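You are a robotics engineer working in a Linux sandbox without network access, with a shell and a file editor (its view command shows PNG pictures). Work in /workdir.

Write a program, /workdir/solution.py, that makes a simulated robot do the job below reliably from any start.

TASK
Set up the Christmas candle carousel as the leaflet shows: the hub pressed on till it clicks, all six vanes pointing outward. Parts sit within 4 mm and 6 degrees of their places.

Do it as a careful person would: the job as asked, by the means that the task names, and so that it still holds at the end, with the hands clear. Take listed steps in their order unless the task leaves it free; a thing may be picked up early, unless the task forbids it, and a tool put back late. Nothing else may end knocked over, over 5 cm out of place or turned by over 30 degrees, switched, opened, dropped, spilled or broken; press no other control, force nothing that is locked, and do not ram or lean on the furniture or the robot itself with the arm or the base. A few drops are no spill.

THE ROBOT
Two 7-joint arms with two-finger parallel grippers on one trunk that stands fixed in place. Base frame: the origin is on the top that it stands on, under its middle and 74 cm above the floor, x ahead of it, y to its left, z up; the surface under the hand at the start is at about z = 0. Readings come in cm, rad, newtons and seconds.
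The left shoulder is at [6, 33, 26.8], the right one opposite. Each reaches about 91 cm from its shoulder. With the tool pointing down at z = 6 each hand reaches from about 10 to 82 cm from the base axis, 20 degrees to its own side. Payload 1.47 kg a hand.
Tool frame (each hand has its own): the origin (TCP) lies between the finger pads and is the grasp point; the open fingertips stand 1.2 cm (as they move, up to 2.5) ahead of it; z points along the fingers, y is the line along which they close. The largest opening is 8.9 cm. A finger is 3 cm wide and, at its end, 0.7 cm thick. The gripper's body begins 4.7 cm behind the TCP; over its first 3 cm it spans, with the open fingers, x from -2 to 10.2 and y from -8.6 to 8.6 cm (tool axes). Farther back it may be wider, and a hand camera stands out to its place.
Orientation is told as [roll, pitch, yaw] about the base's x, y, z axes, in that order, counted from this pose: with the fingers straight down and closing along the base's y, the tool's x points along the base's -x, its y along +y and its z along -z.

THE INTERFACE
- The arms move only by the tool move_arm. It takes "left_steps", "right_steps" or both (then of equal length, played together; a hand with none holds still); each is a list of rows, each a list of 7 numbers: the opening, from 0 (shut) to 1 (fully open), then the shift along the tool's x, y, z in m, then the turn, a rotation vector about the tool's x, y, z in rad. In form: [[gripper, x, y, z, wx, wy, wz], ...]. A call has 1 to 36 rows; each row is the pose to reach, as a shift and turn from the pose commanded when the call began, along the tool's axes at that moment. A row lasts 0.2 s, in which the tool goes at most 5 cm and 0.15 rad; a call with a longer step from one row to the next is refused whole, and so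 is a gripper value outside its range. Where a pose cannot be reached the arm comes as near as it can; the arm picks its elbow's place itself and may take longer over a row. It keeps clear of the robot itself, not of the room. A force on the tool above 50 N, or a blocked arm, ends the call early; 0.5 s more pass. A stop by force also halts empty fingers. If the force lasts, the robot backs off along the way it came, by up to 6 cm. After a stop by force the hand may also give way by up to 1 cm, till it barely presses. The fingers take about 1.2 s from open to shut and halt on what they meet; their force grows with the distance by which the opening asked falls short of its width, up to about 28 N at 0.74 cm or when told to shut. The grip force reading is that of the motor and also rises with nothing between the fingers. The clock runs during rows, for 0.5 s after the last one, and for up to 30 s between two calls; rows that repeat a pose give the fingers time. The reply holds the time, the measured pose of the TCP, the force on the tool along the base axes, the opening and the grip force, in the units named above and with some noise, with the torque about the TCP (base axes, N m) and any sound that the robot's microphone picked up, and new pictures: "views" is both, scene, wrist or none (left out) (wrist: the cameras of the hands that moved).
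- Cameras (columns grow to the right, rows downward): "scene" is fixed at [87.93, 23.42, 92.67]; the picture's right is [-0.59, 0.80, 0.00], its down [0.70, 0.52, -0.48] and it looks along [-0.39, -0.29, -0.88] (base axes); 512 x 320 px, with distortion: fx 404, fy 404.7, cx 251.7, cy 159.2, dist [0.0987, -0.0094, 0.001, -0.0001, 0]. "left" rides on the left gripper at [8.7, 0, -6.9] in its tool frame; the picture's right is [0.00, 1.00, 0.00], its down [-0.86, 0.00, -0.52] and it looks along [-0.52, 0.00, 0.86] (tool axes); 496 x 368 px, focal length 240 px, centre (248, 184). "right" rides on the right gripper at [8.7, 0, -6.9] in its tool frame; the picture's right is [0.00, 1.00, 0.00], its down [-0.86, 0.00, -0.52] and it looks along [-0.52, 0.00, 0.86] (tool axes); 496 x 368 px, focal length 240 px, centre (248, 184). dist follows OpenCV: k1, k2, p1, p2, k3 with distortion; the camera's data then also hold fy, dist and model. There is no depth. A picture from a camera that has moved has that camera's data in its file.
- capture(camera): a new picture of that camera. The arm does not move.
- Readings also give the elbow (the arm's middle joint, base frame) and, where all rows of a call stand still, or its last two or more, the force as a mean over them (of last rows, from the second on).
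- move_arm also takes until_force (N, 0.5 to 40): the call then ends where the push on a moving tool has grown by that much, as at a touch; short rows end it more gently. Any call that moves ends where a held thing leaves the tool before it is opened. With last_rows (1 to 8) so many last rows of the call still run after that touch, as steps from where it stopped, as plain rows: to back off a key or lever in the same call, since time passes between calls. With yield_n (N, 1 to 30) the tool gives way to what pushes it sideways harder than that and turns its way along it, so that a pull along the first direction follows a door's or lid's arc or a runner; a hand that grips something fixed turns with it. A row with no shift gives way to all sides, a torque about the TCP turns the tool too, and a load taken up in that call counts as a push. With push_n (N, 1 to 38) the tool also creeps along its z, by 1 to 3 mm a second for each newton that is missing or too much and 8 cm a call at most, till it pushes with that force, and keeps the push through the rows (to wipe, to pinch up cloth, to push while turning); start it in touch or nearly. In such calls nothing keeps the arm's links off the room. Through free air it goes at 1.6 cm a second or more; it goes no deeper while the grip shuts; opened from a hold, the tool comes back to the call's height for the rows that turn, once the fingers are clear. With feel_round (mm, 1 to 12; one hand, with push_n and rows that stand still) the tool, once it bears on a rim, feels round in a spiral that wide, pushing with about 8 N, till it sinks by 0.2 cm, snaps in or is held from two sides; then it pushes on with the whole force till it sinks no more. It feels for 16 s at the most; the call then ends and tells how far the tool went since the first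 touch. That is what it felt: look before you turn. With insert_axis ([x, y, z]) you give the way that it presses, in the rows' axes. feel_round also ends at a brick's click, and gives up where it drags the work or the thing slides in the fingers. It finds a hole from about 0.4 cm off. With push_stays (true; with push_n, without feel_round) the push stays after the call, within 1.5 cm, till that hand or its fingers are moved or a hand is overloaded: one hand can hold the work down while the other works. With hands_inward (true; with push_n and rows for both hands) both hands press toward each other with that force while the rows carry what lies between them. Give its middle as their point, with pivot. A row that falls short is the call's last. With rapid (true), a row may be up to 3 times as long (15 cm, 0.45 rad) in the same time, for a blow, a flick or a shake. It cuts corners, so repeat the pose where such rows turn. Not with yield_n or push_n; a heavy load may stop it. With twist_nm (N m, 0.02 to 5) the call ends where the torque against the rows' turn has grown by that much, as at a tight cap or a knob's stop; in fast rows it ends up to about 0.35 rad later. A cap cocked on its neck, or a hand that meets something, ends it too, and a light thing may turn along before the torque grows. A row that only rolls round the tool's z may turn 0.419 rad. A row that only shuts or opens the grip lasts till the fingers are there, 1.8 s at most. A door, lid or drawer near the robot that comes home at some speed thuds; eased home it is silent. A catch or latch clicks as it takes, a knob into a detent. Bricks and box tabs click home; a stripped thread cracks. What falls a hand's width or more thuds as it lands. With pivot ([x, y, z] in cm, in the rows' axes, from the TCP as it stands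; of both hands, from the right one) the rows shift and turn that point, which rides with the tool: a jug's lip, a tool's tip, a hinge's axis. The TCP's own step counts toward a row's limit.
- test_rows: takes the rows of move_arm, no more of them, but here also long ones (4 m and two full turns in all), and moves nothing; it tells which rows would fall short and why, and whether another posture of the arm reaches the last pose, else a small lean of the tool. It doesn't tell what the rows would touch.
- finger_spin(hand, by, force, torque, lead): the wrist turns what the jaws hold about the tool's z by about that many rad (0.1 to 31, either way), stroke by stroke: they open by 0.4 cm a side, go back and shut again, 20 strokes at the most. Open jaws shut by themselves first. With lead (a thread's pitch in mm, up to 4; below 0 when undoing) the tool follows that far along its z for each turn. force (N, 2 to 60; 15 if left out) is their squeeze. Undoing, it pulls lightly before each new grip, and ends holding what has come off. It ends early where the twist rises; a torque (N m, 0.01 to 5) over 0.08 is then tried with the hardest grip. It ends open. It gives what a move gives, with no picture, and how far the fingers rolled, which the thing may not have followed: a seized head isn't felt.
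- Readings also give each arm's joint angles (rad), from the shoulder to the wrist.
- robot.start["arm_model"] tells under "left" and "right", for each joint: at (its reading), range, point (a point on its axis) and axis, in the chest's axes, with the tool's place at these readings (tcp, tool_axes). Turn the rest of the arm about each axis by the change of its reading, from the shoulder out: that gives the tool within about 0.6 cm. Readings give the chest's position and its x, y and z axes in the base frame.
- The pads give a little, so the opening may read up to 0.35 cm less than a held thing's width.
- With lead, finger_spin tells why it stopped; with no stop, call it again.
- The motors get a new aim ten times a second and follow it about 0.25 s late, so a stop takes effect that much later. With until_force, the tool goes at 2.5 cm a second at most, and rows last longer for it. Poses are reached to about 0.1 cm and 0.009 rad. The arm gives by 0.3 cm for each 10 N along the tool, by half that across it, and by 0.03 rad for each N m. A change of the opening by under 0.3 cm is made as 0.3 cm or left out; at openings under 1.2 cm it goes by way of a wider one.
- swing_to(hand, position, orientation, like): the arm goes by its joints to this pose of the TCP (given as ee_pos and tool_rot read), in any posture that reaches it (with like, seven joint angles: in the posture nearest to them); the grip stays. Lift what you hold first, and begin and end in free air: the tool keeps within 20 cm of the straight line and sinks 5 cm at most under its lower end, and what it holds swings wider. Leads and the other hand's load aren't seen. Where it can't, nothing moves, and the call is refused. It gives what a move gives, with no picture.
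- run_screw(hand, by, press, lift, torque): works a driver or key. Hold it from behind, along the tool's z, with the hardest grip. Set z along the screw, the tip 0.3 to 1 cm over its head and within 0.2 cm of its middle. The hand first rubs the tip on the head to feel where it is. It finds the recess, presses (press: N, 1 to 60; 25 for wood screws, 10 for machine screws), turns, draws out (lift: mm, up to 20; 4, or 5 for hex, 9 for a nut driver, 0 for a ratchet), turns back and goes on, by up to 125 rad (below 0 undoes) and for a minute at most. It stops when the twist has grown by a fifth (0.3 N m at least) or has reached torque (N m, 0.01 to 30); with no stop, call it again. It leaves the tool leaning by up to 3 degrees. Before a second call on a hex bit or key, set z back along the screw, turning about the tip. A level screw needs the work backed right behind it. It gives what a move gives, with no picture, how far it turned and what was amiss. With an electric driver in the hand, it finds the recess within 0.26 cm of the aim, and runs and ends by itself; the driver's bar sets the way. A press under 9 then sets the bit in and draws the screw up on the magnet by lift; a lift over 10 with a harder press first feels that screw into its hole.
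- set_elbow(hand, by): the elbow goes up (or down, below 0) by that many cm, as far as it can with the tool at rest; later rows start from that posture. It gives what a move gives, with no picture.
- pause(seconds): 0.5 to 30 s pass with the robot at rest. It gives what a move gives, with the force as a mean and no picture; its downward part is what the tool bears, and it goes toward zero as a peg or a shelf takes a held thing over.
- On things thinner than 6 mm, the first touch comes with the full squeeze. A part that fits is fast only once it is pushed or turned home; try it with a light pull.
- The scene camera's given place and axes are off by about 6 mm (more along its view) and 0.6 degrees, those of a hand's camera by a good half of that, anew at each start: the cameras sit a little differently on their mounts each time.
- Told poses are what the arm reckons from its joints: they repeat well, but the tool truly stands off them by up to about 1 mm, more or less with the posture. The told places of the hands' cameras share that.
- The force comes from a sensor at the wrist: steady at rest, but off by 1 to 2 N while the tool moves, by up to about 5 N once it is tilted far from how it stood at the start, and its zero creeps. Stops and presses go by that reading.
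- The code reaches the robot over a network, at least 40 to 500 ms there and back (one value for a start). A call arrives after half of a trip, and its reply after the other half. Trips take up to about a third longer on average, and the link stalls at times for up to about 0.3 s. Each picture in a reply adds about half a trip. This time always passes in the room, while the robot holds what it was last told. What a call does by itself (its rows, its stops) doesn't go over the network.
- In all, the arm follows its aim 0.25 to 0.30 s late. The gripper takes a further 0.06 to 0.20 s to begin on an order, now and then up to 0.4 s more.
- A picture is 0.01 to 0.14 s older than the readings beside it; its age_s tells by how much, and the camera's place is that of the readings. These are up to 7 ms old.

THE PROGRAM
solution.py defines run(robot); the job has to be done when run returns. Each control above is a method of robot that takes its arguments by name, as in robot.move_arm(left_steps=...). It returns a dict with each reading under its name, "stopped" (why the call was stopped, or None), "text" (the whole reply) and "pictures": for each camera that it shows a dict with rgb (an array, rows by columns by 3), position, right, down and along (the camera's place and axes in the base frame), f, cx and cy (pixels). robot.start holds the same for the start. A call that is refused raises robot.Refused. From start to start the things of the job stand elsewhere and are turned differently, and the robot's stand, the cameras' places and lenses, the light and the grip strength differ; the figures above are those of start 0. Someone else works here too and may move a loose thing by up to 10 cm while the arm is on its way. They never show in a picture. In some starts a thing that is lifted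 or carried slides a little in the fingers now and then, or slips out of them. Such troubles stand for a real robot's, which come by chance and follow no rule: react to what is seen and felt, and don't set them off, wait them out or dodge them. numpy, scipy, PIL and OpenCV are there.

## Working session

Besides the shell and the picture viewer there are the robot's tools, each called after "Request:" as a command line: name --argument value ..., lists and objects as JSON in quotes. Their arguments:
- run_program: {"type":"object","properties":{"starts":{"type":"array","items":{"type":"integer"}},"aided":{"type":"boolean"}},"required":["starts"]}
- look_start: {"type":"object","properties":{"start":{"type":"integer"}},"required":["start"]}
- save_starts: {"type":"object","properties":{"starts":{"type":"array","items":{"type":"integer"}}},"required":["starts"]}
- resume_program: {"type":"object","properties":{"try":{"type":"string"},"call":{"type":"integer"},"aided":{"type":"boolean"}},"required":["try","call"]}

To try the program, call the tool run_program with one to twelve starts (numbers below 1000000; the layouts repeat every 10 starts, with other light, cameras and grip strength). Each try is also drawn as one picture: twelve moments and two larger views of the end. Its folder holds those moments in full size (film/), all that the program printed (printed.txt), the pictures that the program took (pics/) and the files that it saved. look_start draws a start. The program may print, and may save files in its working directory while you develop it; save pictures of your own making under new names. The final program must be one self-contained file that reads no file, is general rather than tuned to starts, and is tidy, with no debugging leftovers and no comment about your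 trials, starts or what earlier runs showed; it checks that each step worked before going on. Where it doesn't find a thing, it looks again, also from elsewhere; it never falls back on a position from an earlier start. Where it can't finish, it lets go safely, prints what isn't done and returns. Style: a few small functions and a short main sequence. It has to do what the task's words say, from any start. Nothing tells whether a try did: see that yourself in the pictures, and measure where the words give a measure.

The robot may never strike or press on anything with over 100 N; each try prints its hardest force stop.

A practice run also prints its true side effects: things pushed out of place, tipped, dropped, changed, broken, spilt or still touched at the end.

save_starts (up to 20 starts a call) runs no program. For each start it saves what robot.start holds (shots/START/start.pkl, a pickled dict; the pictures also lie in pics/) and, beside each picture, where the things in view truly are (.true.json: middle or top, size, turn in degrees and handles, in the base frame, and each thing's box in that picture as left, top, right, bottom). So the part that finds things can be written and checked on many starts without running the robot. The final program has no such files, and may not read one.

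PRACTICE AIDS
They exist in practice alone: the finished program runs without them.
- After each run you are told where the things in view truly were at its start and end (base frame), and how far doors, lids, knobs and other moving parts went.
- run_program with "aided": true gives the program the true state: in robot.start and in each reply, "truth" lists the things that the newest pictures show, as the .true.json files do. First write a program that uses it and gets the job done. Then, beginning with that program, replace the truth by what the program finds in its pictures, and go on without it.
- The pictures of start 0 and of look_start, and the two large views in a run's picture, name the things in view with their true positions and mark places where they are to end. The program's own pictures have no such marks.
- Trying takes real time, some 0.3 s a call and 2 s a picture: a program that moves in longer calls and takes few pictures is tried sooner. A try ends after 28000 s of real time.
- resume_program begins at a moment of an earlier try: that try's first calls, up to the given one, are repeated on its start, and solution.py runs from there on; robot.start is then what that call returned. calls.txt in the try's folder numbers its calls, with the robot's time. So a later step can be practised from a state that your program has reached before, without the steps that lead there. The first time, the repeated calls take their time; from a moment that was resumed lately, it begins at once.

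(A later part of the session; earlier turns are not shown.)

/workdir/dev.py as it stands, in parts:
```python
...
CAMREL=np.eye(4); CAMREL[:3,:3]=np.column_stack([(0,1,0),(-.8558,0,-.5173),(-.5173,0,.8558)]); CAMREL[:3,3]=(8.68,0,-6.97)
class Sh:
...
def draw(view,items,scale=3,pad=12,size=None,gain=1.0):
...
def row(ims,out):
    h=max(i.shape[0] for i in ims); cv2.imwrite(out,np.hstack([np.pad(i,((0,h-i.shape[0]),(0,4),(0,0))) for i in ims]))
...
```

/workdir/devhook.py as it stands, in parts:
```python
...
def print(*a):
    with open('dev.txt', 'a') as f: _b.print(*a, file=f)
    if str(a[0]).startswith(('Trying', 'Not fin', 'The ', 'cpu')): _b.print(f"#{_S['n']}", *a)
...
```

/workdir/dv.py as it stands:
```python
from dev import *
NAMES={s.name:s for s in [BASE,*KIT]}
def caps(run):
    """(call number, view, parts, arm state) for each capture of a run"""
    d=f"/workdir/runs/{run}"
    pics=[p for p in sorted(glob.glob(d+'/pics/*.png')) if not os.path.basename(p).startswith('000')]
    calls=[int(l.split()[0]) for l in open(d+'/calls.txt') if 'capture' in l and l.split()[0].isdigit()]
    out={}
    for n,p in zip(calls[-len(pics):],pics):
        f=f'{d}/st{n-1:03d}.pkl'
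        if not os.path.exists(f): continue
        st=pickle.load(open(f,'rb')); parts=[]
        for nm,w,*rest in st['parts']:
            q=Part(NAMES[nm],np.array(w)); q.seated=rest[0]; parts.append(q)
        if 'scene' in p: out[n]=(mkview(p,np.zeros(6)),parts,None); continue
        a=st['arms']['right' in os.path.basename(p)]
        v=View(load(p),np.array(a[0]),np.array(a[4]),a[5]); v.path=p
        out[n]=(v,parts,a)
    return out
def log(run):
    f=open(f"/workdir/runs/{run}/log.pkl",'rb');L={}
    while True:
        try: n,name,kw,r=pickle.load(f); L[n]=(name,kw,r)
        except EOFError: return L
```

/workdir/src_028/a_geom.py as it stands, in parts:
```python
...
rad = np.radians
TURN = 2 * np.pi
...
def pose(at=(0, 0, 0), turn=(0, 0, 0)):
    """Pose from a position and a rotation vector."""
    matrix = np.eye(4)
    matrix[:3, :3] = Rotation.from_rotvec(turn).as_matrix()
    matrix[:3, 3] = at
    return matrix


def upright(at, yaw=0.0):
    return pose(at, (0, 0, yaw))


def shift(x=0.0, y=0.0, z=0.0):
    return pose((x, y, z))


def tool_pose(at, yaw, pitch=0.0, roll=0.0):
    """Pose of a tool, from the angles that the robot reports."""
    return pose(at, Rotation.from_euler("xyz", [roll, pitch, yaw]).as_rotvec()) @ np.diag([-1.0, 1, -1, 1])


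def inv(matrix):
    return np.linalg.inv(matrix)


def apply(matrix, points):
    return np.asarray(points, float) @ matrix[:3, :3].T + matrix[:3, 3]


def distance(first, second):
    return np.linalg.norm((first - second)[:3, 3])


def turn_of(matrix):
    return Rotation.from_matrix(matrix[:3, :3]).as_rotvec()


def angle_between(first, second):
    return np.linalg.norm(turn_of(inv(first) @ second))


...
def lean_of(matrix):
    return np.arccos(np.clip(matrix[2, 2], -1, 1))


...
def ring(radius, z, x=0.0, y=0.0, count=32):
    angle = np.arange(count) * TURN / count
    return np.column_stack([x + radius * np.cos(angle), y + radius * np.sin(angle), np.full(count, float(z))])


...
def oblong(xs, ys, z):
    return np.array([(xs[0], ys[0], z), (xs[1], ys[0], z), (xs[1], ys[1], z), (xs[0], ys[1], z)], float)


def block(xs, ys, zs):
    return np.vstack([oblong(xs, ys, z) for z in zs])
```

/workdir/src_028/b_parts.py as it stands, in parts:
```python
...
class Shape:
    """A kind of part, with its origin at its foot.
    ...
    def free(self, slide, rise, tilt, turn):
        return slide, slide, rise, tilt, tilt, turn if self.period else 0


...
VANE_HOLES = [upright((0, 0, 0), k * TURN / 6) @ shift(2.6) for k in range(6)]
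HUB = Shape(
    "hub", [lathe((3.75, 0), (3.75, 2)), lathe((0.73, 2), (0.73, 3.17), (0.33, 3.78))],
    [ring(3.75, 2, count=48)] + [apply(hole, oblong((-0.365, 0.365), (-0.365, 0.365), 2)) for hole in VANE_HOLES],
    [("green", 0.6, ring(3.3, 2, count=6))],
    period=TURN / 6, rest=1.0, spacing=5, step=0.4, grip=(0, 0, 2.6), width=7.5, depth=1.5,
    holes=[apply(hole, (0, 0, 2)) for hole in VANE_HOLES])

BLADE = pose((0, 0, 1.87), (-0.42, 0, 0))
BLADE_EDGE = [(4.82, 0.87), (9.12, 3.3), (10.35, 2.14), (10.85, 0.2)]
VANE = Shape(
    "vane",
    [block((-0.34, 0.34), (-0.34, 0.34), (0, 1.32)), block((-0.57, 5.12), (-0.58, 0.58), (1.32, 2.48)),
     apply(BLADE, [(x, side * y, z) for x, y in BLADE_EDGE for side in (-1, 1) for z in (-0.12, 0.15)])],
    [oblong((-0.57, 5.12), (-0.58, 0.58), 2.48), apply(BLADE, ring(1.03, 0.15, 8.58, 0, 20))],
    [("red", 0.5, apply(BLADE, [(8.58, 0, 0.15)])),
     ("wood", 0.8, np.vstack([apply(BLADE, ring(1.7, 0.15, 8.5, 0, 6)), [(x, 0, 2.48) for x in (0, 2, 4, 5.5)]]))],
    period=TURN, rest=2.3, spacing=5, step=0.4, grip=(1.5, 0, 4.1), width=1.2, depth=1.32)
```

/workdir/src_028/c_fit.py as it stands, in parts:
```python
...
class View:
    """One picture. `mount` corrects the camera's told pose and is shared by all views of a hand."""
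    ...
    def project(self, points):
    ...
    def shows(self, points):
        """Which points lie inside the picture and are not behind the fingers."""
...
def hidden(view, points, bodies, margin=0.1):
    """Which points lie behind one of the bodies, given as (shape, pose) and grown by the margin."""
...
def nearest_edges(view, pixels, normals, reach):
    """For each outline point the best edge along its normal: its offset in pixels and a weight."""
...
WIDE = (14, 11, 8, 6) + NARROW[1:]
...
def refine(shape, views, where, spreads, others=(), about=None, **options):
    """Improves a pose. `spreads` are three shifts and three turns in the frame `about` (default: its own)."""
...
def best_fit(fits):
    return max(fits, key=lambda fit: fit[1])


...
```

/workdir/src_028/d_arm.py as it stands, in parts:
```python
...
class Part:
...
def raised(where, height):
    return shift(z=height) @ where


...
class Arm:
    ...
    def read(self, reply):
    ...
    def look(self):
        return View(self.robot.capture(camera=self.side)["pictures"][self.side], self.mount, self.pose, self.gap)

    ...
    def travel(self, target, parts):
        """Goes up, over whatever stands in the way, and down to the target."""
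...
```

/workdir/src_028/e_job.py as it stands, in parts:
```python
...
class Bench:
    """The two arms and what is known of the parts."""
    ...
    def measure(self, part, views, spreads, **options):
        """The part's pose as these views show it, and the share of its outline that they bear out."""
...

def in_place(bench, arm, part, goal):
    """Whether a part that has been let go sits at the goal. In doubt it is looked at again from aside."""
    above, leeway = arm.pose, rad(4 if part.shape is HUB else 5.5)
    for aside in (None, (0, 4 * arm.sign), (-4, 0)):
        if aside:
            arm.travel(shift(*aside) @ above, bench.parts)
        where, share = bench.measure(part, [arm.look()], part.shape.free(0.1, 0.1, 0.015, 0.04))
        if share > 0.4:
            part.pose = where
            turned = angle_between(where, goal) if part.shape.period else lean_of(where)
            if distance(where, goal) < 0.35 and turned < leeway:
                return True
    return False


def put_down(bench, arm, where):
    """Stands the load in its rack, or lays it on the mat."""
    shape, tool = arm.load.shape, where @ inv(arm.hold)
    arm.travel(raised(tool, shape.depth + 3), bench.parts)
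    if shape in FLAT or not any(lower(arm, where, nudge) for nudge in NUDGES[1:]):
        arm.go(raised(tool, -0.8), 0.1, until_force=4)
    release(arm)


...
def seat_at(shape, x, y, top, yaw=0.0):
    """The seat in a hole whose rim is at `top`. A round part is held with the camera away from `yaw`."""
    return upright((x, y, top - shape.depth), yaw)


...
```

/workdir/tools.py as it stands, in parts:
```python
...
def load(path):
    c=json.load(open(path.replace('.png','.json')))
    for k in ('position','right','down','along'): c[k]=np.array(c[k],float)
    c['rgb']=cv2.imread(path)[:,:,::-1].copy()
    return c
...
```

```bash
cd /workdir && for r in $(ls runs | cut -c1-3 | uniq); do n=$(ls -d runs/${r}_* | wc -l); k=$(ls runs/${r}_*/log.pkl 2>/dev/null | wc -l); t=$(grep -l "TRUE-est" runs/${r}_*/dev.txt 2>/dev/null | wc -l); v=$(cat runs/${r}_*/dev.txt 2>/dev/null | grep -c "PICK.*vane"); echo "$r starts $n logs $k truth $t vanepicks $v"; done; cat t_hold.py; nproc; free -g | head -2
```

```text
002 starts 1 logs 0 truth 0 vanepicks 0
003 starts 1 logs 0 truth 0 vanepicks 0
004 starts 1 logs 0 truth 0 vanepicks 0
005 starts 1 logs 0 truth 0 vanepicks 0
007 starts 1 logs 0 truth 0 vanepicks 0
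008 starts 1 logs 0 truth 0 vanepicks 0
009 starts 1 logs 0 truth 0 vanepicks 0
010 starts 1 logs 0 truth 0 vanepicks 0
011 starts 3 logs 3 truth 0 vanepicks 0
012 starts 1 logs 1 truth 0 vanepicks 0
013 starts 12 logs 12 truth 0 vanepicks 0
014 starts 12 logs 12 truth 11 vanepicks 54
015 starts 12 logs 12 truth 12 vanepicks 75
016 starts 12 logs 12 truth 12 vanepicks 49
017 starts 12 logs 12 truth 12 vanepicks 74
018 starts 12 logs 0 truth 0 vanepicks 0
019 starts 12 logs 0 truth 0 vanepicks 0
020 starts 1 logs 0 truth 0 vanepicks 0
021 starts 1 logs 0 truth 0 vanepicks 0
022 starts 8 logs 8 truth 8 vanepicks 42
023 starts 12 logs 12 truth 12 vanepicks 36
024 starts 12 logs 12 truth 12 vanepicks 0
025 starts 12 logs 0 truth 0 vanepicks 0
026 starts 6 logs 6 truth 6 vanepicks 0
027 starts 6 logs 6 truth 6 vanepicks 0
028 starts 12 logs 0 truth 0 vanepicks 0
029 starts 1 logs 1 truth 1 vanepicks 6
from dv import *
import time
def held(run):
    """captures taken with a load in that hand"""
    L=log(run); out=[]
    for n,(v,parts,a) in caps(run).items():
        if a and a[2] is not None:
            p=parts[a[2]]; T=[t for t in (L[n][2].get('truth') or []) if p.shape.name in t['name']]
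            c=apply(p.pose,(5.13 if p.shape is VANE else 0,0,p.shape.height/2))
            t=min(T,key=lambda t:np.linalg.norm(c-t['centre'])) if T else None
            out.append((n,v,parts,p,np.array(a[4]),t))
    return out
if __name__=='__main__':
    ims=[]
    for run,ns in (('013_start4',[178]),('013_start11',[167]),('013_start12',[167]),('013_start3',[167,168,169,170])):
        for n,v,parts,p,tool,t in held(run):
            if n in ns:
                im=np.clip((v.picture['rgb'][:,:,::-1]/255.)**(1/1.4)*255,0,255).astype(np.uint8).copy()
                im=cv2.resize(im,None,fx=2,fy=2,interpolation=cv2.INTER_CUBIC)
                pts,_=outline(v,p.shape,p.pose)
                for u in v.project(apply(p.pose,pts)): cv2.circle(im,(int(u[0]*2+.5),int(u[1]*2+.5)),0,(255,255,0))
                ims.append(im[200:736,280:712]); print(run,n,t)
    row(ims,'v/a.png')
2
               total        used        free      shared  buff/cache   available
Mem:               3           0           3           0           0           3
```

```bash
cd /workdir && cat > t_vset.py <<'EOF'
from dv import *
# vane views with truth: held, just released, in the rack
out=[]
for d in sorted(glob.glob('runs/01[4-7]_*')+glob.glob('runs/02[239]_*')):
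    run=os.path.basename(d)
    if not os.path.exists(d+'/dev.txt') or 'vane' not in ''.join(l for l in open(d+'/dev.txt') if l.startswith('PICK')): continue
    L=log(run)
    pics=[p for p in sorted(glob.glob(d+'/pics/*.png')) if not os.path.basename(p).startswith('000')]
    calls=[int(l.split()[0]) for l in open(d+'/calls.txt') if 'capture' in l and l.split()[0].isdigit()]
    prev=None;seen=set()
    for n,p in zip(calls[-len(pics):],pics):
        f=f'{d}/st{n-1:03d}.pkl'
        if not os.path.exists(f) or 'scene' in p or n not in L: continue
        st=pickle.load(open(f,'rb')); a=st['arms']['right' in os.path.basename(p)]
        parts=[(nm,np.array(w),r[0]) for nm,w,*r in st['parts']]
        tool=np.array(a[4]); T=L[n][2].get('truth') or []
        T=T['things'] if isinstance(T,dict) else T
        if a[2] is not None and parts[a[2]][0]=='vane': kind,k='held',a[2]; prev=k
        elif a[2] is None and prev is not None: kind,k='let',prev; prev=None
        else:
            prev=None; continue
        w=parts[k][1]; c=apply(w,(5.13,0,VANE.height/2))
        V=[t for t in T if t['name']=='wooden vane']
        t=min(V,key=lambda t:np.linalg.norm(c-t['centre'])) if V else None
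        if t and np.linalg.norm(c-t['centre'])>3: t=None
        out.append(dict(run=run,n=n,kind=kind,first=(kind,k) not in seen,path=p,mount=np.array(a[0]),tool=tool,gap=a[5],w=w,k=k,parts=parts,t=t and {q:t[q] for q in ('centre','yaw','tilt','foot_top_z')}))
        seen.add((kind,k))
pickle.dump(out,open('v/vset.pkl','wb'))
from collections import Counter
print(Counter((o['kind'],o['first'],o['t'] is not None, bool((inv(o['tool'])@o['w'])[0,0]>0)) for o in out))
print(out[-1]['t'])
EOF
python3 t_vset.py; python3 - <<'EOF'
import json,glob
f=sorted(glob.glob('/workdir/shots/0/pics/*.true.json'))[0]
d=json.load(open(f)); d=d['things'] if isinstance(d,dict) else d
print([t for t in d if 'vane' in t['name']][:2])
EOF
```

```text
Counter({('let', True, True, False): 225, ('held', True, True, False): 222, ('held', True, True, True): 107, ('let', True, True, True): 104, ('held', False, True, False): 32, ('held', False, True, True): 4, ('let', False, True, True): 2})
{'centre': [53.2, -17.5, 21.1], 'yaw': -31.0, 'tilt': 3, 'foot_top_z': [19.1, 23.1]}
[{'name': 'wooden vane', 'centre': [58.3, -35.1, 4.0], 'size': [11.4, 5.9, 3.3], 'yaw': -90.0, 'tilt': 0, 'foot_top_z': [2.3, 5.6], 'box': [0, 221, 44, 233]}, {'name': 'wooden vane', 'centre': [48.3, -35.1, 4.0], 'size': [11.4, 5.9, 3.3], 'yaw': -90.0, 'tilt': 0, 'foot_top_z': [2.3, 5.6], 'box': [0, 172, 17, 181]}]
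```

```bash
cd /workdir && cat > t_vfit.py <<'EOF'
from dv import *
from scipy.optimize import least_squares
from scipy.sparse import lil_matrix
D=pickle.load(open('v/vset.pkl','rb'))
def view(o): return View(load(o['path']),o['mount'],o['tool'],o['gap'])
def others(o): return [(NAMES[a],w) for i,(a,w,_) in enumerate(o['parts']) if i!=o['k'] and a!='base' and np.linalg.norm((w-o['w'])[:2,3])<16]
def fwd(o): return (inv(o['tool'])@o['w'])[0,0]<0
names='bz tw x0 y0 x1 y1 x2 y2 x3 y3 lo hi dx dr sb se sw st'.split()
p0=np.array([1.87,-.42,4.82,.87,9.12,3.3,10.35,2.14,10.85,.2,-.12,.15,8.58,1.03,-.57,5.12,.58,2.48])
def geo(p):
    q=dict(zip(names,p)); B=pose((0,0,q['bz']),(q['tw'],0,0))
    solids=[block((-.34,.34),(-.34,.34),(0,1.32)),block((q['sb'],q['se']),(-q['sw'],q['sw']),(1.32,q['st'])),
        apply(B,[(x,s*y,z) for x,y in p[2:10].reshape(4,2) for s in (-1,1) for z in (q['lo'],q['hi'])])]
    marks=[oblong((q['sb'],q['se']),(-q['sw'],q['sw']),q['st']),apply(B,ring(q['dr'],q['hi'],q['dx'],0,20))]
    return solids,marks
def mk(p):
    s=Sh(*geo(p)); return s
def tagged(v,p,w,oth):
    solids,marks=geo(p); allp=np.vstack(solids+marks); off=np.cumsum([0]+[len(a) for a in solids+marks])
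    loops=[off[i]+cv2.convexHull(v.project(apply(w,c)).astype(np.float32),returnPoints=False)[:,0] for i,c in enumerate(solids)]+[off[3+i]+np.arange(len(m)) for i,m in enumerate(marks)]
    a=np.concatenate(loops);b=np.concatenate([np.roll(l,-1) for l in loops])
    run=v.project(apply(w,allp[b]))-v.project(apply(w,allp[a])); L=np.linalg.norm(run,axis=1)+1e-6
    c=np.clip(np.round(L/4),1,60).astype(int); e=np.repeat(np.arange(len(c)),c); f=np.concatenate([(np.arange(n)+.5)/n for n in c])[:,None]
    pts=allp[a[e]]*(1-f)+allp[b[e]]*f; nr=(run[:,::-1]*(1,-1)/L[:,None])[e]; pl=apply(w,pts)
    ok=v.shows(pl)&(L[e]>.5)&~hidden(v,pl,[(mk(p),w)],-.04)&~hidden(v,pl,oth)
    px=v.project(pl[ok]); o,wt=nearest_edges(v,px,nr[ok],REACH)
    return a[e][ok],b[e][ok],f[ok],nr[ok],(px*nr[ok]).sum(1)+o,wt
if __name__=='__main__':
    rng=np.random.default_rng(1)
    def pick_(f,n):
        c=[o for o in D if o['first'] and o['t']['tilt']<4 and f(o)]; return [c[i] for i in rng.choice(len(c),n,replace=False)]
    S=pick_(lambda o:o['kind']=='held' and not fwd(o),24)+pick_(lambda o:o['kind']=='held' and fwd(o),12)+pick_(lambda o:o['kind']=='let' and fwd(o),10)+pick_(lambda o:o['kind']=='let' and not fwd(o),14)
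    print([ (o['kind'],fwd(o)) for o in S[::12]])
    Vs=[view(o) for o in S]; O=[others(o) for o in S]
    for v in Vs: v.hue=None
    W0=[refine(VANE,[v],o['w'],(.05,.12,.05,.02,.04,.002),ot,about=o['tool']@shift(z=1.2))[0] if o['kind']=='held' else refine(VANE,[v],o['w'],VANE.free(.1,.1,.015,.04),ot)[0] for o,v,ot in zip(S,Vs,O)]
    n=len(p0); x=np.r_[p0,np.zeros(6*len(S))]
    for REACH in (4,3,2.5,2):
        Ws=[w@pose(x[n+6*i:n+6*i+3],x[n+6*i+3:n+6*i+6]) for i,w in enumerate(W0)]
        E=[tagged(v,x[:n],w,ot) for v,w,ot in zip(Vs,Ws,O)]
        def res(x):
            s,m=geo(x[:n]); A=np.vstack(s+m); r=[]
            for i,(v,w0,(a,b,f,nr,tg,wt),o) in enumerate(zip(Vs,W0,E,S)):
                d=x[n+6*i:n+6*i+6]; w=w0@pose(d[:3],d[3:])
                e=((v.project(apply(w,A[a]*(1-f)+A[b]*f))*nr).sum(1)-tg)
                e=np.sign(e)*np.sqrt(np.log1p((e/.7)**2)*wt)*.6
                r+=[e,d/(.1,.1,.1,.03,.03,.02),(apply(w,(5.13,0,1.66))-o['t']['centre'])/(.12,.12,.05)]
            return np.concatenate(r+[(x[:n]-p0)/.2])
        J=lil_matrix((len(res(x)),len(x)));J[:,:n]=1;k=0
        for i,e in enumerate(E): m=len(e[0])+9;J[k:k+m,n+6*i:n+6*i+6]=1;k+=m
        sol=least_squares(res,x,jac_sparsity=J,max_nfev=14,x_scale='jac'); x=sol.x
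        print(REACH,round(sol.cost),dict(zip(names,x[:n].round(3).tolist())),flush=True)
    np.save('v/vane_p.npy',x[:n])
    ims=[]
    for i in (0,1,2,24,36,46):
        w=W0[i]@pose(x[n+6*i:n+6*i+3],x[n+6*i+3:n+6*i+6]); ims.append(draw(Vs[i],[(mk(x[:n]),w,O[i])],scale=4,size=(330,800),gain=1.5))
    row(ims,'v/a.png')
EOF
time python3 t_vfit.py
```

```text
[('held', np.False_), ('held', np.False_), ('held', np.True_), ('let', np.True_), ('let', np.False_)]
4 618 {'bz': 1.974, 'tw': -0.425, 'x0': 4.838, 'y0': 0.916, 'x1': 9.202, 'y1': 3.205, 'x2': 10.404, 'y2': 2.182, 'x3': 10.787, 'y3': 0.132, 'lo': -0.047, 'hi': 0.099, 'dx': 8.613, 'dr': 1.046, 'sb': -0.596, 'se': 5.196, 'sw': 0.592, 'st': 2.455}
3 531 {'bz': 1.975, 'tw': -0.424, 'x0': 4.835, 'y0': 0.914, 'x1': 9.205, 'y1': 3.201, 'x2': 10.405, 'y2': 2.18, 'x3': 10.792, 'y3': 0.065, 'lo': -0.043, 'hi': 0.1, 'dx': 8.615, 'dr': 1.045, 'sb': -0.594, 'se': 5.205, 'sw': 0.591, 'st': 2.457}
2.5 518 {'bz': 1.973, 'tw': -0.423, 'x0': 4.835, 'y0': 0.914, 'x1': 9.204, 'y1': 3.2, 'x2': 10.405, 'y2': 2.18, 'x3': 10.797, 'y3': 0.044, 'lo': -0.04, 'hi': 0.099, 'dx': 8.615, 'dr': 1.045, 'sb': -0.594, 'se': 5.206, 'sw': 0.591, 'st': 2.457}
2 500 {'bz': 1.972, 'tw': -0.423, 'x0': 4.834, 'y0': 0.914, 'x1': 9.203, 'y1': 3.199, 'x2': 10.406, 'y2': 2.181, 'x3': 10.798, 'y3': 0.04, 'lo': -0.034, 'hi': 0.1, 'dx': 8.615, 'dr': 1.045, 'sb': -0.594, 'se': 5.205, 'sw': 0.591, 'st': 2.457}
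real	0m13.337s
user	0m16.764s
sys	0m0.473s
```

View /workdir/v/a.png

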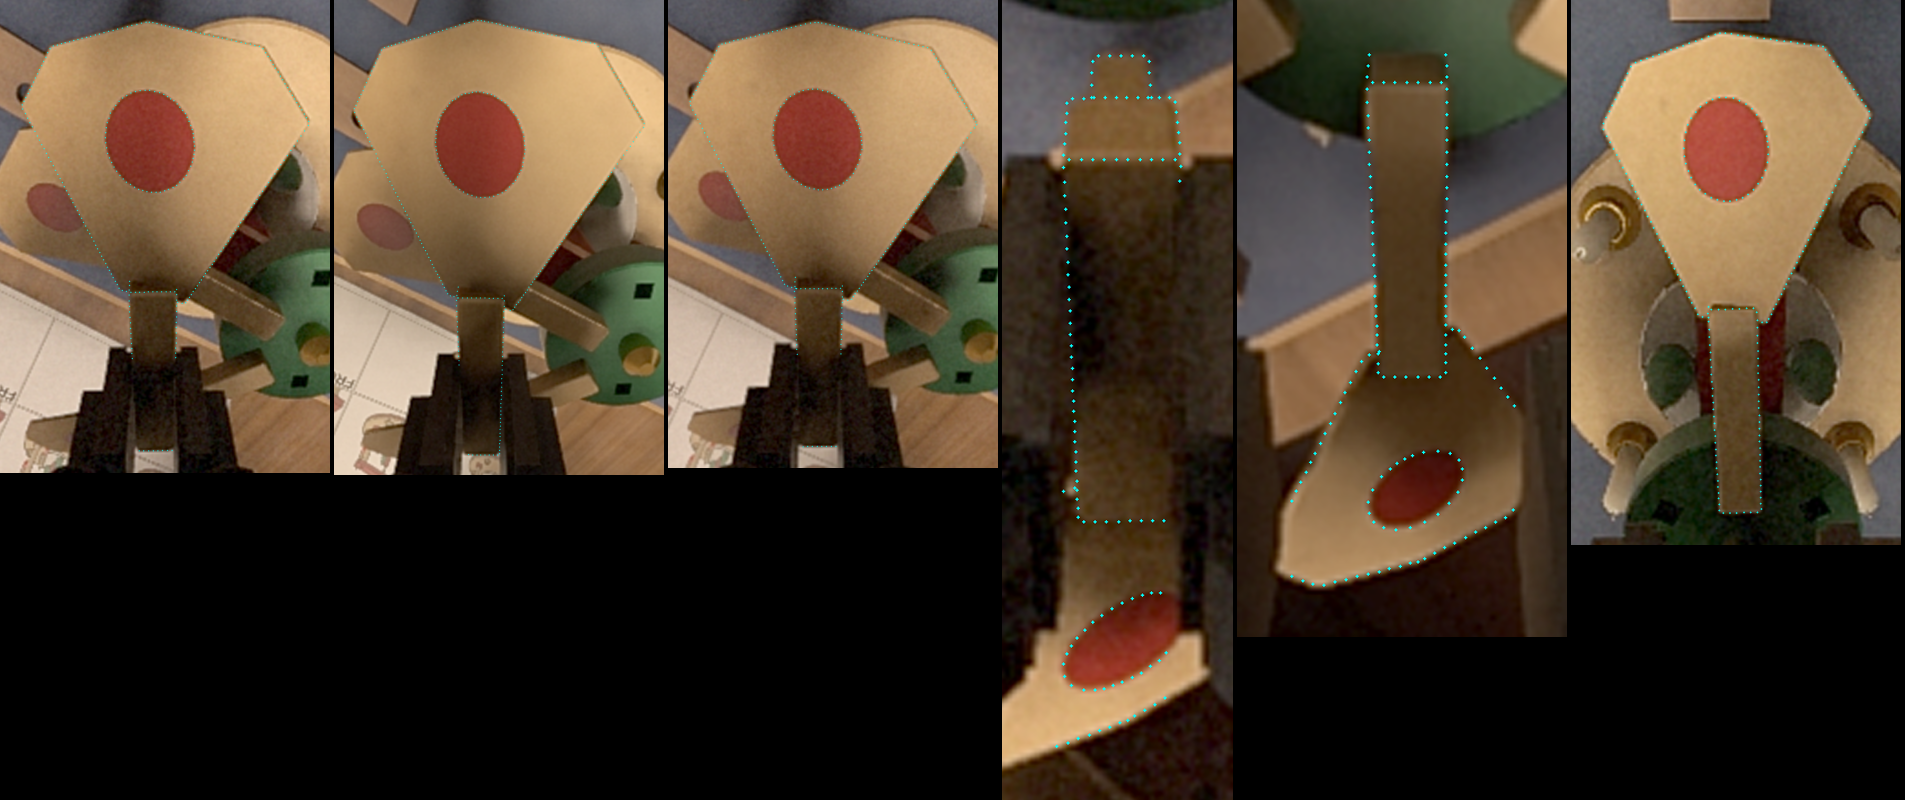

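```bash
cd /workdir && python3 - <<'EOF'
p='src/b_parts.py'
s=open(p).read()
i=s.index('BLADE = pose'); j=s.index('    period=TURN, rest=2.3')
s=s[:i]+'''BLADE = pose((0, 0, 2.0), (-0.423, 0, 0))
BLADE_EDGE = [(4.83, 0.91), (9.2, 3.2), (10.4, 2.18), (10.8, 0)]
VANE = Shape(
    "vane",
    [block((-0.34, 0.34), (-0.34, 0.34), (0, 1.32)), block((-0.6, 5.2), (-0.59, 0.59), (1.32, 2.46)),
     apply(BLADE, [(x, side * y, z) for x, y in BLADE_EDGE for side in (-1, 1) for z in (-0.07, 0.07)])],
    [oblong((-0.6, 5.2), (-0.59, 0.59), 2.46), apply(BLADE, ring(1.05, 0.07, 8.61, 0, 20))],
    [("red", 0.5, apply(BLADE, [(8.61, 0, 0.07)])),
     ("wood", 0.8, np.vstack([apply(BLADE, ring(1.7, 0.07, 8.5, 0, 6)), [(x, 0, 2.46) for x in (0, 2, 4, 5.5)]]))],
'''+s[j:]
open(p,'w').write(s)
EOF
cat > t_vcmp.py <<'EOF'
from t_vfit import *
OLD=Sh(*geo(p0))
rng=np.random.default_rng(0)
kind=sys.argv[1]
S=[o for o in D if o['kind']=='held' and o['first'] and o['t']['tilt']<4 and fwd(o)==(kind=='peg')]
S=[S[i] for i in rng.choice(len(S),45,replace=False)]
R={'old':[],'new':[]}
for o in S:
    v=view(o);ot=others(o);pads=o['tool']@shift(z=1.2)
    for nm,sh in (('old',OLD),('new',VANE)):
        w0,s0=refine(sh,[v],o['w'],(.05,.12,.05,.02,.04,.002),ot,about=pads)
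        F=[refine(sh,[v],raised(pads@pose(turn=(0,rad(a),0))@inv(pads)@w0,-sl),(.06,.12,.5,.02,.08,.002),ot,about=pads,reaches=WIDE[2:]) for sl,a in product((0,.7),(0,-3.5,3.5,-9,9,-16,16))]
        bad=max([s for w,s in F if distance(w,w0)>.25 or angle_between(w,w0)>rad(2)]+[0])
        e=o['tool'][:3,:3].T@(o['t']['centre']-apply(w0,(5.13,0,1.66)))
        R[nm].append((s0,bad,s0-bad,*e))
for nm in R:
    a=np.array(R[nm]);print(kind,nm,'share,false,margin,err xyz');print(np.percentile(a,[0,10,50,90,100],axis=0).round(2))
EOF
(python3 t_vcmp.py blade > v/o1.txt & python3 t_vcmp.py peg > v/o2.txt; wait); cat v/o1.txt v/o2.txt; python3 t_7433b.py
```

```text
blade old share,false,margin,err xyz
[[ 0.54  0.49 -0.08 -0.2  -0.22 -0.08]
 [ 0.56  0.5  -0.02 -0.16 -0.11 -0.04]
 [ 0.6   0.57  0.05 -0.07  0.01  0.  ]
 [ 0.65  0.6   0.09  0.01  0.09  0.07]
 [ 0.67  0.63  0.13  0.04  0.18  0.09]]
blade new share,false,margin,err xyz
[[ 0.73  0.16  0.01 -0.19 -0.21 -0.08]
 [ 0.78  0.18  0.06 -0.14 -0.09 -0.06]
 [ 0.83  0.46  0.37 -0.04  0.02 -0.01]
 [ 0.91  0.73  0.69  0.05  0.11  0.02]
 [ 0.94  0.81  0.73  0.07  0.19  0.05]]
peg old share,false,margin,err xyz
[[ 0.36  0.37 -0.33 -0.08 -0.14 -0.08]
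 [ 0.51  0.41  0.08 -0.03 -0.1  -0.03]
 [ 0.66  0.47  0.2   0.07  0.01  0.02]
 [ 0.78  0.55  0.29  0.17  0.07  0.06]
 [ 0.83  0.72  0.39  0.31  0.16  0.28]]
peg new share,false,margin,err xyz
[[ 0.34  0.38 -0.32 -0.07 -0.15 -0.1 ]
 [ 0.56  0.42  0.09 -0.05 -0.1  -0.05]
 [ 0.67  0.47  0.18  0.07  0.   -0.01]
 [ 0.77  0.57  0.29  0.17  0.06  0.04]
 [ 0.81  0.69  0.4   0.28  0.15  0.33]]
289 narrow [ 0.01 -0.01  0.03] [ 0. -0. -0.] 0.90 | used [ 0.01 -0.01  0.03] [ 0. -0. -0.] 0.90 | free [0.01 0.   0.04] [-0.   0.  -0.2] 0.92 | foot used-free [-0.    0.02  0.01]
296 narrow [ 0.02 -0.02  0.03] [-0.3 -0.  -0. ] 0.95 | used [ 0.02 -0.02  0.03] [-0.3 -0.  -0. ] 0.95 | free [ 0.02 -0.02  0.02] [-0.3 -0.  -0.1] 0.95 | foot used-free [-0.    0.01 -0.  ]
301 narrow [ 0.02 -0.02  0.01] [-0.4 -0.1 -0.1] 0.95 | used [ 0.02 -0.02  0.01] [-0.4 -0.1 -0.1] 0.95 | free [ 0.02 -0.02  0.01] [-0.4 -0.1 -0.1] 0.95 | foot used-free [-0.    0.01 -0.  ]
307 narrow [ 0.03 -0.02  0.01] [-0.3 -0.2 -0.1] 0.95 | used [ 0.03 -0.02  0.01] [-0.3 -0.2 -0.1] 0.95 | free [ 0.03 -0.01  0.  ] [-0.3 -0.3 -0.1] 0.95 | foot used-free [ 0.    0.   -0.01]
312 narrow [ 0.03 -0.01 -0.  ] [-0.3 -0.3 -0.1] 0.94 | used [ 0.03 -0.01 -0.  ] [-0.3 -0.3 -0.1] 0.95 | free [ 0.03 -0.01  0.  ] [-0.3 -0.2 -0.2] 0.95 | foot used-free [-0.    0.01  0.  ]
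317 narrow [ 0.03 -0.02 -0.  ] [-0.4 -0.3 -0.1] 0.95 | used [ 0.03 -0.02 -0.  ] [-0.4 -0.3 -0.1] 0.95 | free [ 0.03 -0.01  0.  ] [-0.3 -0.2 -0.1] 0.95 | foot used-free [-0. -0.  0.]
322 narrow [ 0.03 -0.02 -0.  ] [-0.4 -0.3 -0.1] 0.95 | used [ 0.03 -0.02 -0.  ] [-0.4 -0.3 -0.1] 0.95 | free [ 0.03 -0.01  0.  ] [-0.3 -0.2 -0.1] 0.95 | foot used-free [-0.    0.    0.01]
328 narrow [ 0.04 -0.01 -0.01] [-0.3 -0.4 -0.1] 0.95 | used [ 0.04 -0.01 -0.01] [-0.3 -0.4 -0.1] 0.95 | free [ 0.04 -0.01 -0.01] [-0.3 -0.4 -0.1] 0.95 | foot used-free [ 0. -0. -0.]
333 narrow [ 0.11 -0.02  0.05] [-0.4 -2.6 -0.2] 0.95 | used [ 0.11 -0.02  0.05] [-0.4 -2.6 -0.2] 0.95 | free [ 0.11 -0.01  0.07] [-0.3 -2.5 -0.2] 0.95 | foot used-free [-0.   -0.    0.02]
340 narrow [ 0.12 -0.01  0.06] [-0.3 -2.6 -0.2] 0.94 | used [ 0.12 -0.01  0.06] [-0.3 -2.6 -0.2] 0.94 | free [0.11 0.   0.06] [-0.2 -2.6 -0.2] 0.94 | foot used-free [ 0.   -0.    0.01]
397 narrow [0.09 0.   0.01] [-1.  -2.5  0. ] 0.29 | used [ 0.55 -0.03 -0.38] [ -0.6 -16.5  -0.2] 0.65 | free [ 0.8   0.02 -0.62] [  0.1 -19.3  -0.2] 0.89 | foot used-free [ 0.06 -0.   -0.38]
```

```bash
cd /workdir && for f in runs/01[4-7]*/dev.txt runs/02[2679]*/dev.txt; do awk -v f=$f '/^PICK/{p=$3} /^Trying again/{print p": "substr($0,15,62)}' $f; done | sed -E 's/row [0-9]+ \((left|right) hand\)//' | sort | uniq -c | sort -rn; cat runs/01[89]*/printed.txt runs/02[58]*/printed.txt | grep -E "Trying|Not fin" | cut -c1-90| sort | uniq -c
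cat > t_7433d.py <<'EOF'
from t_7433b import *
hub=Part(HUB,upright((46.7,-13.55,19.0),rad(90)))
goal=hub.pose@VANE_HOLES[0]@seat_at(VANE,0,0,2.0)
def rel(w): d=inv(goal)@w; return f"{d[:3,3].round(2)} {np.degrees(turn_of(d)).round(1)}"
vs={404:V(404,2.8),414:V(414,1.2),420:V(420,2.8)}
for name,views in (('404',[vs[404]]),('414',[vs[414]]),('420',[vs[420]]),('all',list(vs.values()))):
    ot=[(HUB,hub.pose)]
    w,s=refine(VANE,views,goal,VANE.free(.1,.1,.015,.04),ot); print(name,'narrow',rel(w),round(s,2))
    for up in (0,.5,1.0):
        for sp in ((.1,.1,.015,.04),(.1,.4,.06,.04)):
            w,s=refine(VANE,views,raised(goal,up),VANE.free(*sp),ot,reaches=WIDE); print('   ',up,sp,rel(w),round(s,2))
EOF
python3 t_7433d.py
```

```text
     23 beam: the fingers met something beside the beam
      8 hub: the left arm does not reach
      5 hub: the hub has moved
      5 beam: the beam has moved
      4 vane: the vane has moved
      4 tree: the tree has moved
      3 vane: INJECT stuck
      3 turntable: the turntable has moved
      3 turntable: INJECT stuck
      3 tree: INJECT stuck
      3 pillar: the pillar has moved
      3 pillar: INJECT stuck
      3 hub: INJECT stuck
      3 candle: INJECT stuck
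      3 beam: the beam is not held by its middle
      3 beam: INJECT stuck
      2 candle: the candle has moved
      2 beam: stopped in : the held thing left the tool; th
      1 vane: INJECT drop
      1 turntable: stopped in : the held thing left the tool; th
      1 turntable: stopped in : the held thing left the tool; t
      1 hub: the hub is not held by its middle
      1 hub: stopped in : the held thing left the tool; th
      1 hub: INJECT drop
      1 candle: the fingers met something beside the candle
      1 beam: the left arm does not reach
      1 beam: the beam is not held as it should be
      1 beam: stopped in : the arm was blocked (upper arm
      1 beam: INJECT drop
      1 Trying again: stopped in row 4 (left hand): the held thing left the tool; the commanded po
      2 Trying again: stopped in row 8 (left hand): the held thing left the tool; the commanded po
      1 Trying again: the candle is not seen where it was
      4 Trying again: the fingers met something beside the beam
      1 Trying again: the fingers missed the tree
      1 Trying again: the vane does not go in
404 narrow [ 0.13  0.   -0.05] [-0.1  0.9 -1.7] 0.52
    0 (0.1, 0.1, 0.015, 0.04) [ 0.06  0.02 -0.04] [-0.2  0.6 -2.1] 0.46
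    0 (0.1, 0.4, 0.06, 0.04) [-0.1  -0.07  0.37] [-2.8  7.8 -2.2] 0.83
    0.5 (0.1, 0.1, 0.015, 0.04) [-0.06  0.04  0.48] [-0.2  0.1 -2.5] 0.44
    0.5 (0.1, 0.4, 0.06, 0.04) [-0.11 -0.07  0.53] [-2.7  8.8 -2.2] 0.86
    1.0 (0.1, 0.1, 0.015, 0.04) [0.11 0.01 0.99] [-0.   0.3 -1.4] 0.38
    1.0 (0.1, 0.4, 0.06, 0.04) [-0.11 -0.06  0.64] [-2.4  9.8 -2.2] 0.89
414 narrow [0.03 0.11 0.06] [-0.3 -0.  -0.4] 0.3
    0 (0.1, 0.1, 0.015, 0.04) [0.04 0.13 0.06] [-0.3  0.5 -3.9] 0.37
    0 (0.1, 0.4, 0.06, 0.04) [-0.01  0.1   0.4 ] [-0.6  5.6 -2.7] 0.38
    0.5 (0.1, 0.1, 0.015, 0.04) [0.05 0.03 0.56] [-0.2 -0.5  1.2] 0.33
    0.5 (0.1, 0.4, 0.06, 0.04) [0.01 0.01 0.68] [ 0.6 -0.7  1.3] 0.34
    1.0 (0.1, 0.1, 0.015, 0.04) [ 0.01 -0.07  0.97] [0.1 0.1 0.8] 0.31
    1.0 (0.1, 0.4, 0.06, 0.04) [ 0.08 -0.03  1.28] [3.7 3.3 1.6] 0.34
420 narrow [0.03 0.1  0.06] [-0.2 -0.  -2.9] 0.38
    0 (0.1, 0.1, 0.015, 0.04) [0.03 0.13 0.06] [-0.3  0.2 -3.5] 0.42
    0 (0.1, 0.4, 0.06, 0.04) [0.07 0.02 0.56] [-1.6 11.9 -1.8] 0.86
    0.5 (0.1, 0.1, 0.015, 0.04) [0.05 0.08 0.54] [ 0.1  0.2 -4.7] 0.46
    0.5 (0.1, 0.4, 0.06, 0.04) [0.   0.07 0.69] [ 1.   1.4 -4.4] 0.46
    1.0 (0.1, 0.1, 0.015, 0.04) [ 0.08 -0.06  1.05] [ 0.2 -0.3 -0.6] 0.25
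    1.0 (0.1, 0.4, 0.06, 0.04) [ 0.11 -0.1   1.58] [ 2.9 -0.4  0.4] 0.26
all narrow [-0.    0.1   0.12] [-0.1  0.5 -3.5] 0.41
    0 (0.1, 0.1, 0.015, 0.04) [-0.04  0.17  0.01] [-0.   2.3 -3.8] 0.37
    0 (0.1, 0.4, 0.06, 0.04) [-0.09 -0.03  0.81] [-1.5 11.7 -2.1] 0.76
    0.5 (0.1, 0.1, 0.015, 0.04) [0.1  0.05 0.47] [-0.2  0.5 -3.1] 0.36
    0.5 (0.1, 0.4, 0.06, 0.04) [ 0.13 -0.04  0.62] [-1.5  2.7 -1.9] 0.37
    1.0 (0.1, 0.1, 0.015, 0.04) [ 0.28 -0.04  0.99] [ 0.1  0.8 -0.4] 0.34
    1.0 (0.1, 0.4, 0.06, 0.04) [ 0.26 -0.02  1.02] [ 0.8  1.7 -0.4] 0.34
```

```bash
cd /workdir && python3 - <<'EOF'
p='src/e_job.py'
s=open(p).read()
i=s.index('def in_place('); j=s.index('def put_down(')
s=s[:i]+'''def sits_at(bench, part, views, goal):
    """Whether the views show a part at the goal, rather than standing proud of it, leaning or gone."""
    shape = part.shape
    where, share = bench.measure(part, views, shape.free(0.1, 0.1, 0.015, 0.04))
    other, better = best_fit(refine(shape, views, raised(goal, height), shape.free(0.1, 0.4, 0.06, 0.04),
                                    bench.around(part), reaches=WIDE) for height in (0, 0.5, 1))
    if better > share + 0.15:
        where, share = other, better
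    if share < 0.4:
        return False
    part.pose = where
    turned = angle_between(where, goal) if shape.period else lean_of(where)
    return distance(where, goal) < 0.35 and turned < rad(4 if shape is HUB else 5.5)


def in_place(bench, arm, part, goal):
    """Whether a part that has been let go sits at the goal. In doubt it is looked at again from aside."""
    above = arm.pose
    for aside in (None, (0, 4 * arm.sign), (-4, 0)):
        if aside:
            arm.travel(shift(*aside) @ above, bench.parts)
        if sits_at(bench, part, [arm.look()], goal):
            return True
    return False


'''+s[j:]
open(p,'w').write(s)
EOF
cat > t_let.py <<'EOF'
from dv import *
import re
class B:
    def __init__(s,parts): s.parts=parts; s.base=parts[0]
    around=Bench.around; measure=Bench.measure
runs=sorted(glob.glob('runs/017_*')+glob.glob('runs/022_*')+glob.glob('runs/029_*'))[int(sys.argv[1])::2]
R={}
for d in runs:
    L=log(os.path.basename(d))
    pics=[p for p in sorted(glob.glob(d+'/pics/*.png')) if not os.path.basename(p).startswith('000')]
    calls=[int(l.split()[0]) for l in open(d+'/calls.txt') if 'capture' in l and l.split()[0].isdigit()]
    prev=None
    for n,p in zip(calls[-len(pics):],pics):
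        f=f'{d}/st{n-1:03d}.pkl'
        if not os.path.exists(f) or 'scene' in p: continue
        st=pickle.load(open(f,'rb')); a=st['arms']['right' in os.path.basename(p)]
        if a[2] is not None: prev=a[2]; continue
        k,prev=prev,None
        if k is None: continue
        parts=[Part(NAMES[nm],np.array(w)) for nm,w,*r in st['parts']]; part=parts[k]
        if distance(part.pose,upright((*parts[0].pose[:2,3],part.pose[2,3])))>11: continue
        b=B(parts); v=View(load(p),np.array(a[0]),np.array(a[4]),a[5]); sh=part.shape; goal=part.pose
        w,s=b.measure(part,[v],sh.free(.1,.1,.015,.04))
        o,t=best_fit(refine(sh,[v],raised(goal,h),sh.free(.1,.4,.06,.04),b.around(part),reaches=WIDE) for h in (0,.5,1))
        R.setdefault(sh.name,[]).append((s,t-s,distance(o,goal),np.degrees(angle_between(o,goal))))
        if t>s+.12 or s<.42: print(d,n,sh.name,round(s,2),round(t,2),(inv(goal)@o)[:3,3].round(2),np.degrees(turn_of(inv(goal)@o)).round(1),flush=True)
pickle.dump(R,open(f'v/let{sys.argv[1]}.pkl','wb'))
EOF
time (python3 t_let.py 0 > v/o1.txt & python3 t_let.py 1 > v/o2.txt; wait); cat v/o1.txt v/o2.txt; python3 - <<'EOF'
import pickle,numpy as np
A,B=[pickle.load(open(f'/workdir/v/let{i}.pkl','rb')) for i in (0,1)]
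for k in A:
    a=np.array(A[k]+B[k]); print(k,len(a),'share',np.percentile(a[:,0],[0,10,50]).round(2),'gain',np.percentile(a[:,1],[50,90,100]).round(2),'dist',np.percentile(a[:,2],[50,90,100]).round(2),'ang',np.percentile(a[:,3],[50,90,100]).round(1))
EOF
```

```text
runs/017_start27 343 vane 0.7 0.83 [-0.16 -0.04  0.03] [-0.2  4.  -0.4]
runs/017_start3 297 vane 0.71 0.83 [-0.06  0.05 -0.03] [-0.5  2.6  1.5]
runs/017_start38 257 vane 0.67 0.83 [-0.12 -0.02  0.11] [-2.3  3.  -0.5]
runs/017_start40 252 vane 0.71 0.83 [-0.14 -0.03  0.13] [-0.5  3.1  0.1]
runs/022_start16 235 vane 0.81 0.96 [-0.07 -0.02  0.1 ] [-1.7  4.2  0.4]
runs/022_start16 266 vane 0.6 0.78 [-0.16 -0.04  0.13] [-1.3  3.5 -0.3]
runs/022_start16 317 vane 0.7 0.91 [-0.   -0.03 -0.09] [-0.6  3.4 -0.6]
runs/022_start5097 250 vane 0.81 0.94 [-0.1  -0.02  0.12] [-1.   3.9  0.1]
runs/022_start5097 265 vane 0.69 0.88 [-0.02  0.01 -0.03] [0.4 3.2 0.2]
runs/022_start5097 280 vane 0.63 0.76 [-0.11  0.01  0.17] [-1.3  3.9 -1.1]
runs/022_start62 239 vane 0.75 0.93 [-0.12  0.03  0.07] [-1.5  3.8  1.8]
runs/022_start62 270 vane 0.7 0.84 [-0.15  0.    0.13] [-0.9  4.   0.4]
runs/022_start62 303 vane 0.69 0.81 [-0.03 -0.01 -0.07] [-0.2  2.6  1.2]
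runs/022_start62 320 vane 0.69 0.93 [-0.03  0.02 -0.07] [-0.5  4.2  1.8]
runs/022_start69 334 vane 0.76 0.89 [-0.    0.   -0.12] [-1.   2.9 -0.4]
runs/017_start20 299 vane 0.62 0.85 [-0.07 -0.01  0.02] [-0.4  4.2 -0.1]
runs/017_start28 435 vane 0.72 0.86 [-0.16 -0.    0.09] [-1.2  3.5 -0.5]
runs/017_start37 263 vane 0.72 0.87 [-0.14 -0.02  0.02] [-0.5  3.8 -0.8]
runs/017_start37 299 vane 0.7 0.84 [-0.05 -0.02  0.  ] [0.3 2.8 0.3]
runs/017_start41 251 vane 0.74 0.86 [-0.08  0.    0.11] [-0.8  3.9  1.5]
runs/022_start4086 247 vane 0.76 0.92 [-0.14  0.    0.12] [-0.8  4.1  1.6]
runs/022_start4086 282 vane 0.66 0.79 [-0.07  0.01  0.03] [-1.3  4.2 -1.3]
runs/022_start61 236 vane 0.72 0.88 [-0.11 -0.01  0.03] [-0.6  4.1  1.9]
runs/022_start61 318 vane 0.65 0.81 [-0.02  0.    0.06] [-0.1  4.   1. ]
runs/022_start80123 271 vane 0.66 0.79 [-0.16 -0.01  0.14] [-1.5  4.  -0.4]
turntable 20 share [0.71 0.71 0.76] gain [0.01 0.02 0.03] dist [0.07 0.14 0.14] ang [0.3 0.5 0.7]
tree 40 share [0.61 0.71 0.75] gain [0.01 0.03 0.07] dist [0.07 0.13 0.22] ang [0.7 1.2 1.4]
pillar 40 share [0.61 0.64 0.72] gain [0.01 0.03 0.06] dist [0.21 0.34 0.59] ang [0.6 1.1 1.6]
beam 20 share [0.82 0.84 0.86] gain [0.01 0.03 0.06] dist [0.09 0.15 0.29] ang [0.5 1.1 1.6]
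candle 80 share [0.56 0.61 0.65] gain [0.03 0.07 0.1 ] dist [0.26 0.89 1.01] ang [1.  2.9 4.4]
hub 27 share [0.75 0.77 0.81] gain [0.   0.01 0.02] dist [0.05 0.08 0.09] ang [1.2 1.5 1.7]
vane 120 share [0.59 0.69 0.79] gain [0.06 0.14 0.24] dist [0.11 0.18 0.27] ang [2.8 4.2 4.8]
real	0m38.565s
user	1m3.837s
sys	0m0.832s
```

```bash
cd /workdir && cat > t_final.py <<'EOF'
from dv import *
pic=load('runs/028_start7433/pics/490_right.png')
hub=upright((46.8,-13.5,19.0),rad(90)); vanes=[hub@h@seat_at(VANE,0,0,2) for h in VANE_HOLES]
def fake(tool):
    c=tool@CAMREL; p=dict(pic,position=c[:3,3],right=c[:3,0],down=c[:3,1],along=c[:3,2]); return View(p,np.zeros(6),tool,2.8)
res=[]
for pitch,z,dx,dy in product((0,15,25),(31,35),(-8,-5,-2,1,4),(4,8)):
    vs=[fake(tool_pose((46.8+dx,-13.5+s*dy,1+z),np.pi,rad(pitch))) for s in (-1,1)]
    vis=np.array([[v.shows(apply(w,VANE.points)).mean() for w in vanes] for v in vs])
    res.append((vis.min().round(2),vis.mean(0).min().round(2),pitch,z,dx,dy,vs[0].told[:3,3].round(1)))
for r in sorted(res,key=lambda r:-r[0]-r[1])[:12]: print(r)
EOF
python3 t_final.py
```

```text
(np.float64(0.88), np.float64(0.94), 0, 35, 1, 4, array([ 56.5, -17.5,  43. ]))
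(np.float64(0.85), np.float64(0.87), 25, 35, -8, 4, array([ 43.7, -17.5,  46. ]))
(np.float64(0.83), np.float64(0.87), 25, 35, -8, 8, array([ 43.7, -21.5,  46. ]))
(np.float64(0.77), np.float64(0.82), 15, 35, -2, 4, array([ 51.4, -17.5,  45. ]))
(np.float64(0.77), np.float64(0.81), 25, 35, -5, 4, array([ 46.7, -17.5,  46. ]))
(np.float64(0.71), np.float64(0.85), 0, 35, 1, 8, array([ 56.5, -21.5,  43. ]))
(np.float64(0.78), np.float64(0.78), 15, 35, -5, 4, array([ 48.4, -17.5,  45. ]))
(np.float64(0.78), np.float64(0.78), 15, 35, -5, 8, array([ 48.4, -21.5,  45. ]))
(np.float64(0.74), np.float64(0.81), 0, 35, 4, 4, array([ 59.5, -17.5,  43. ]))
(np.float64(0.76), np.float64(0.79), 25, 31, -5, 4, array([ 46.7, -17.5,  42. ]))
(np.float64(0.73), np.float64(0.79), 0, 31, 1, 4, array([ 56.5, -17.5,  39. ]))
(np.float64(0.69), np.float64(0.76), 15, 31, -2, 4, array([ 51.4, -17.5,  41. ]))
```

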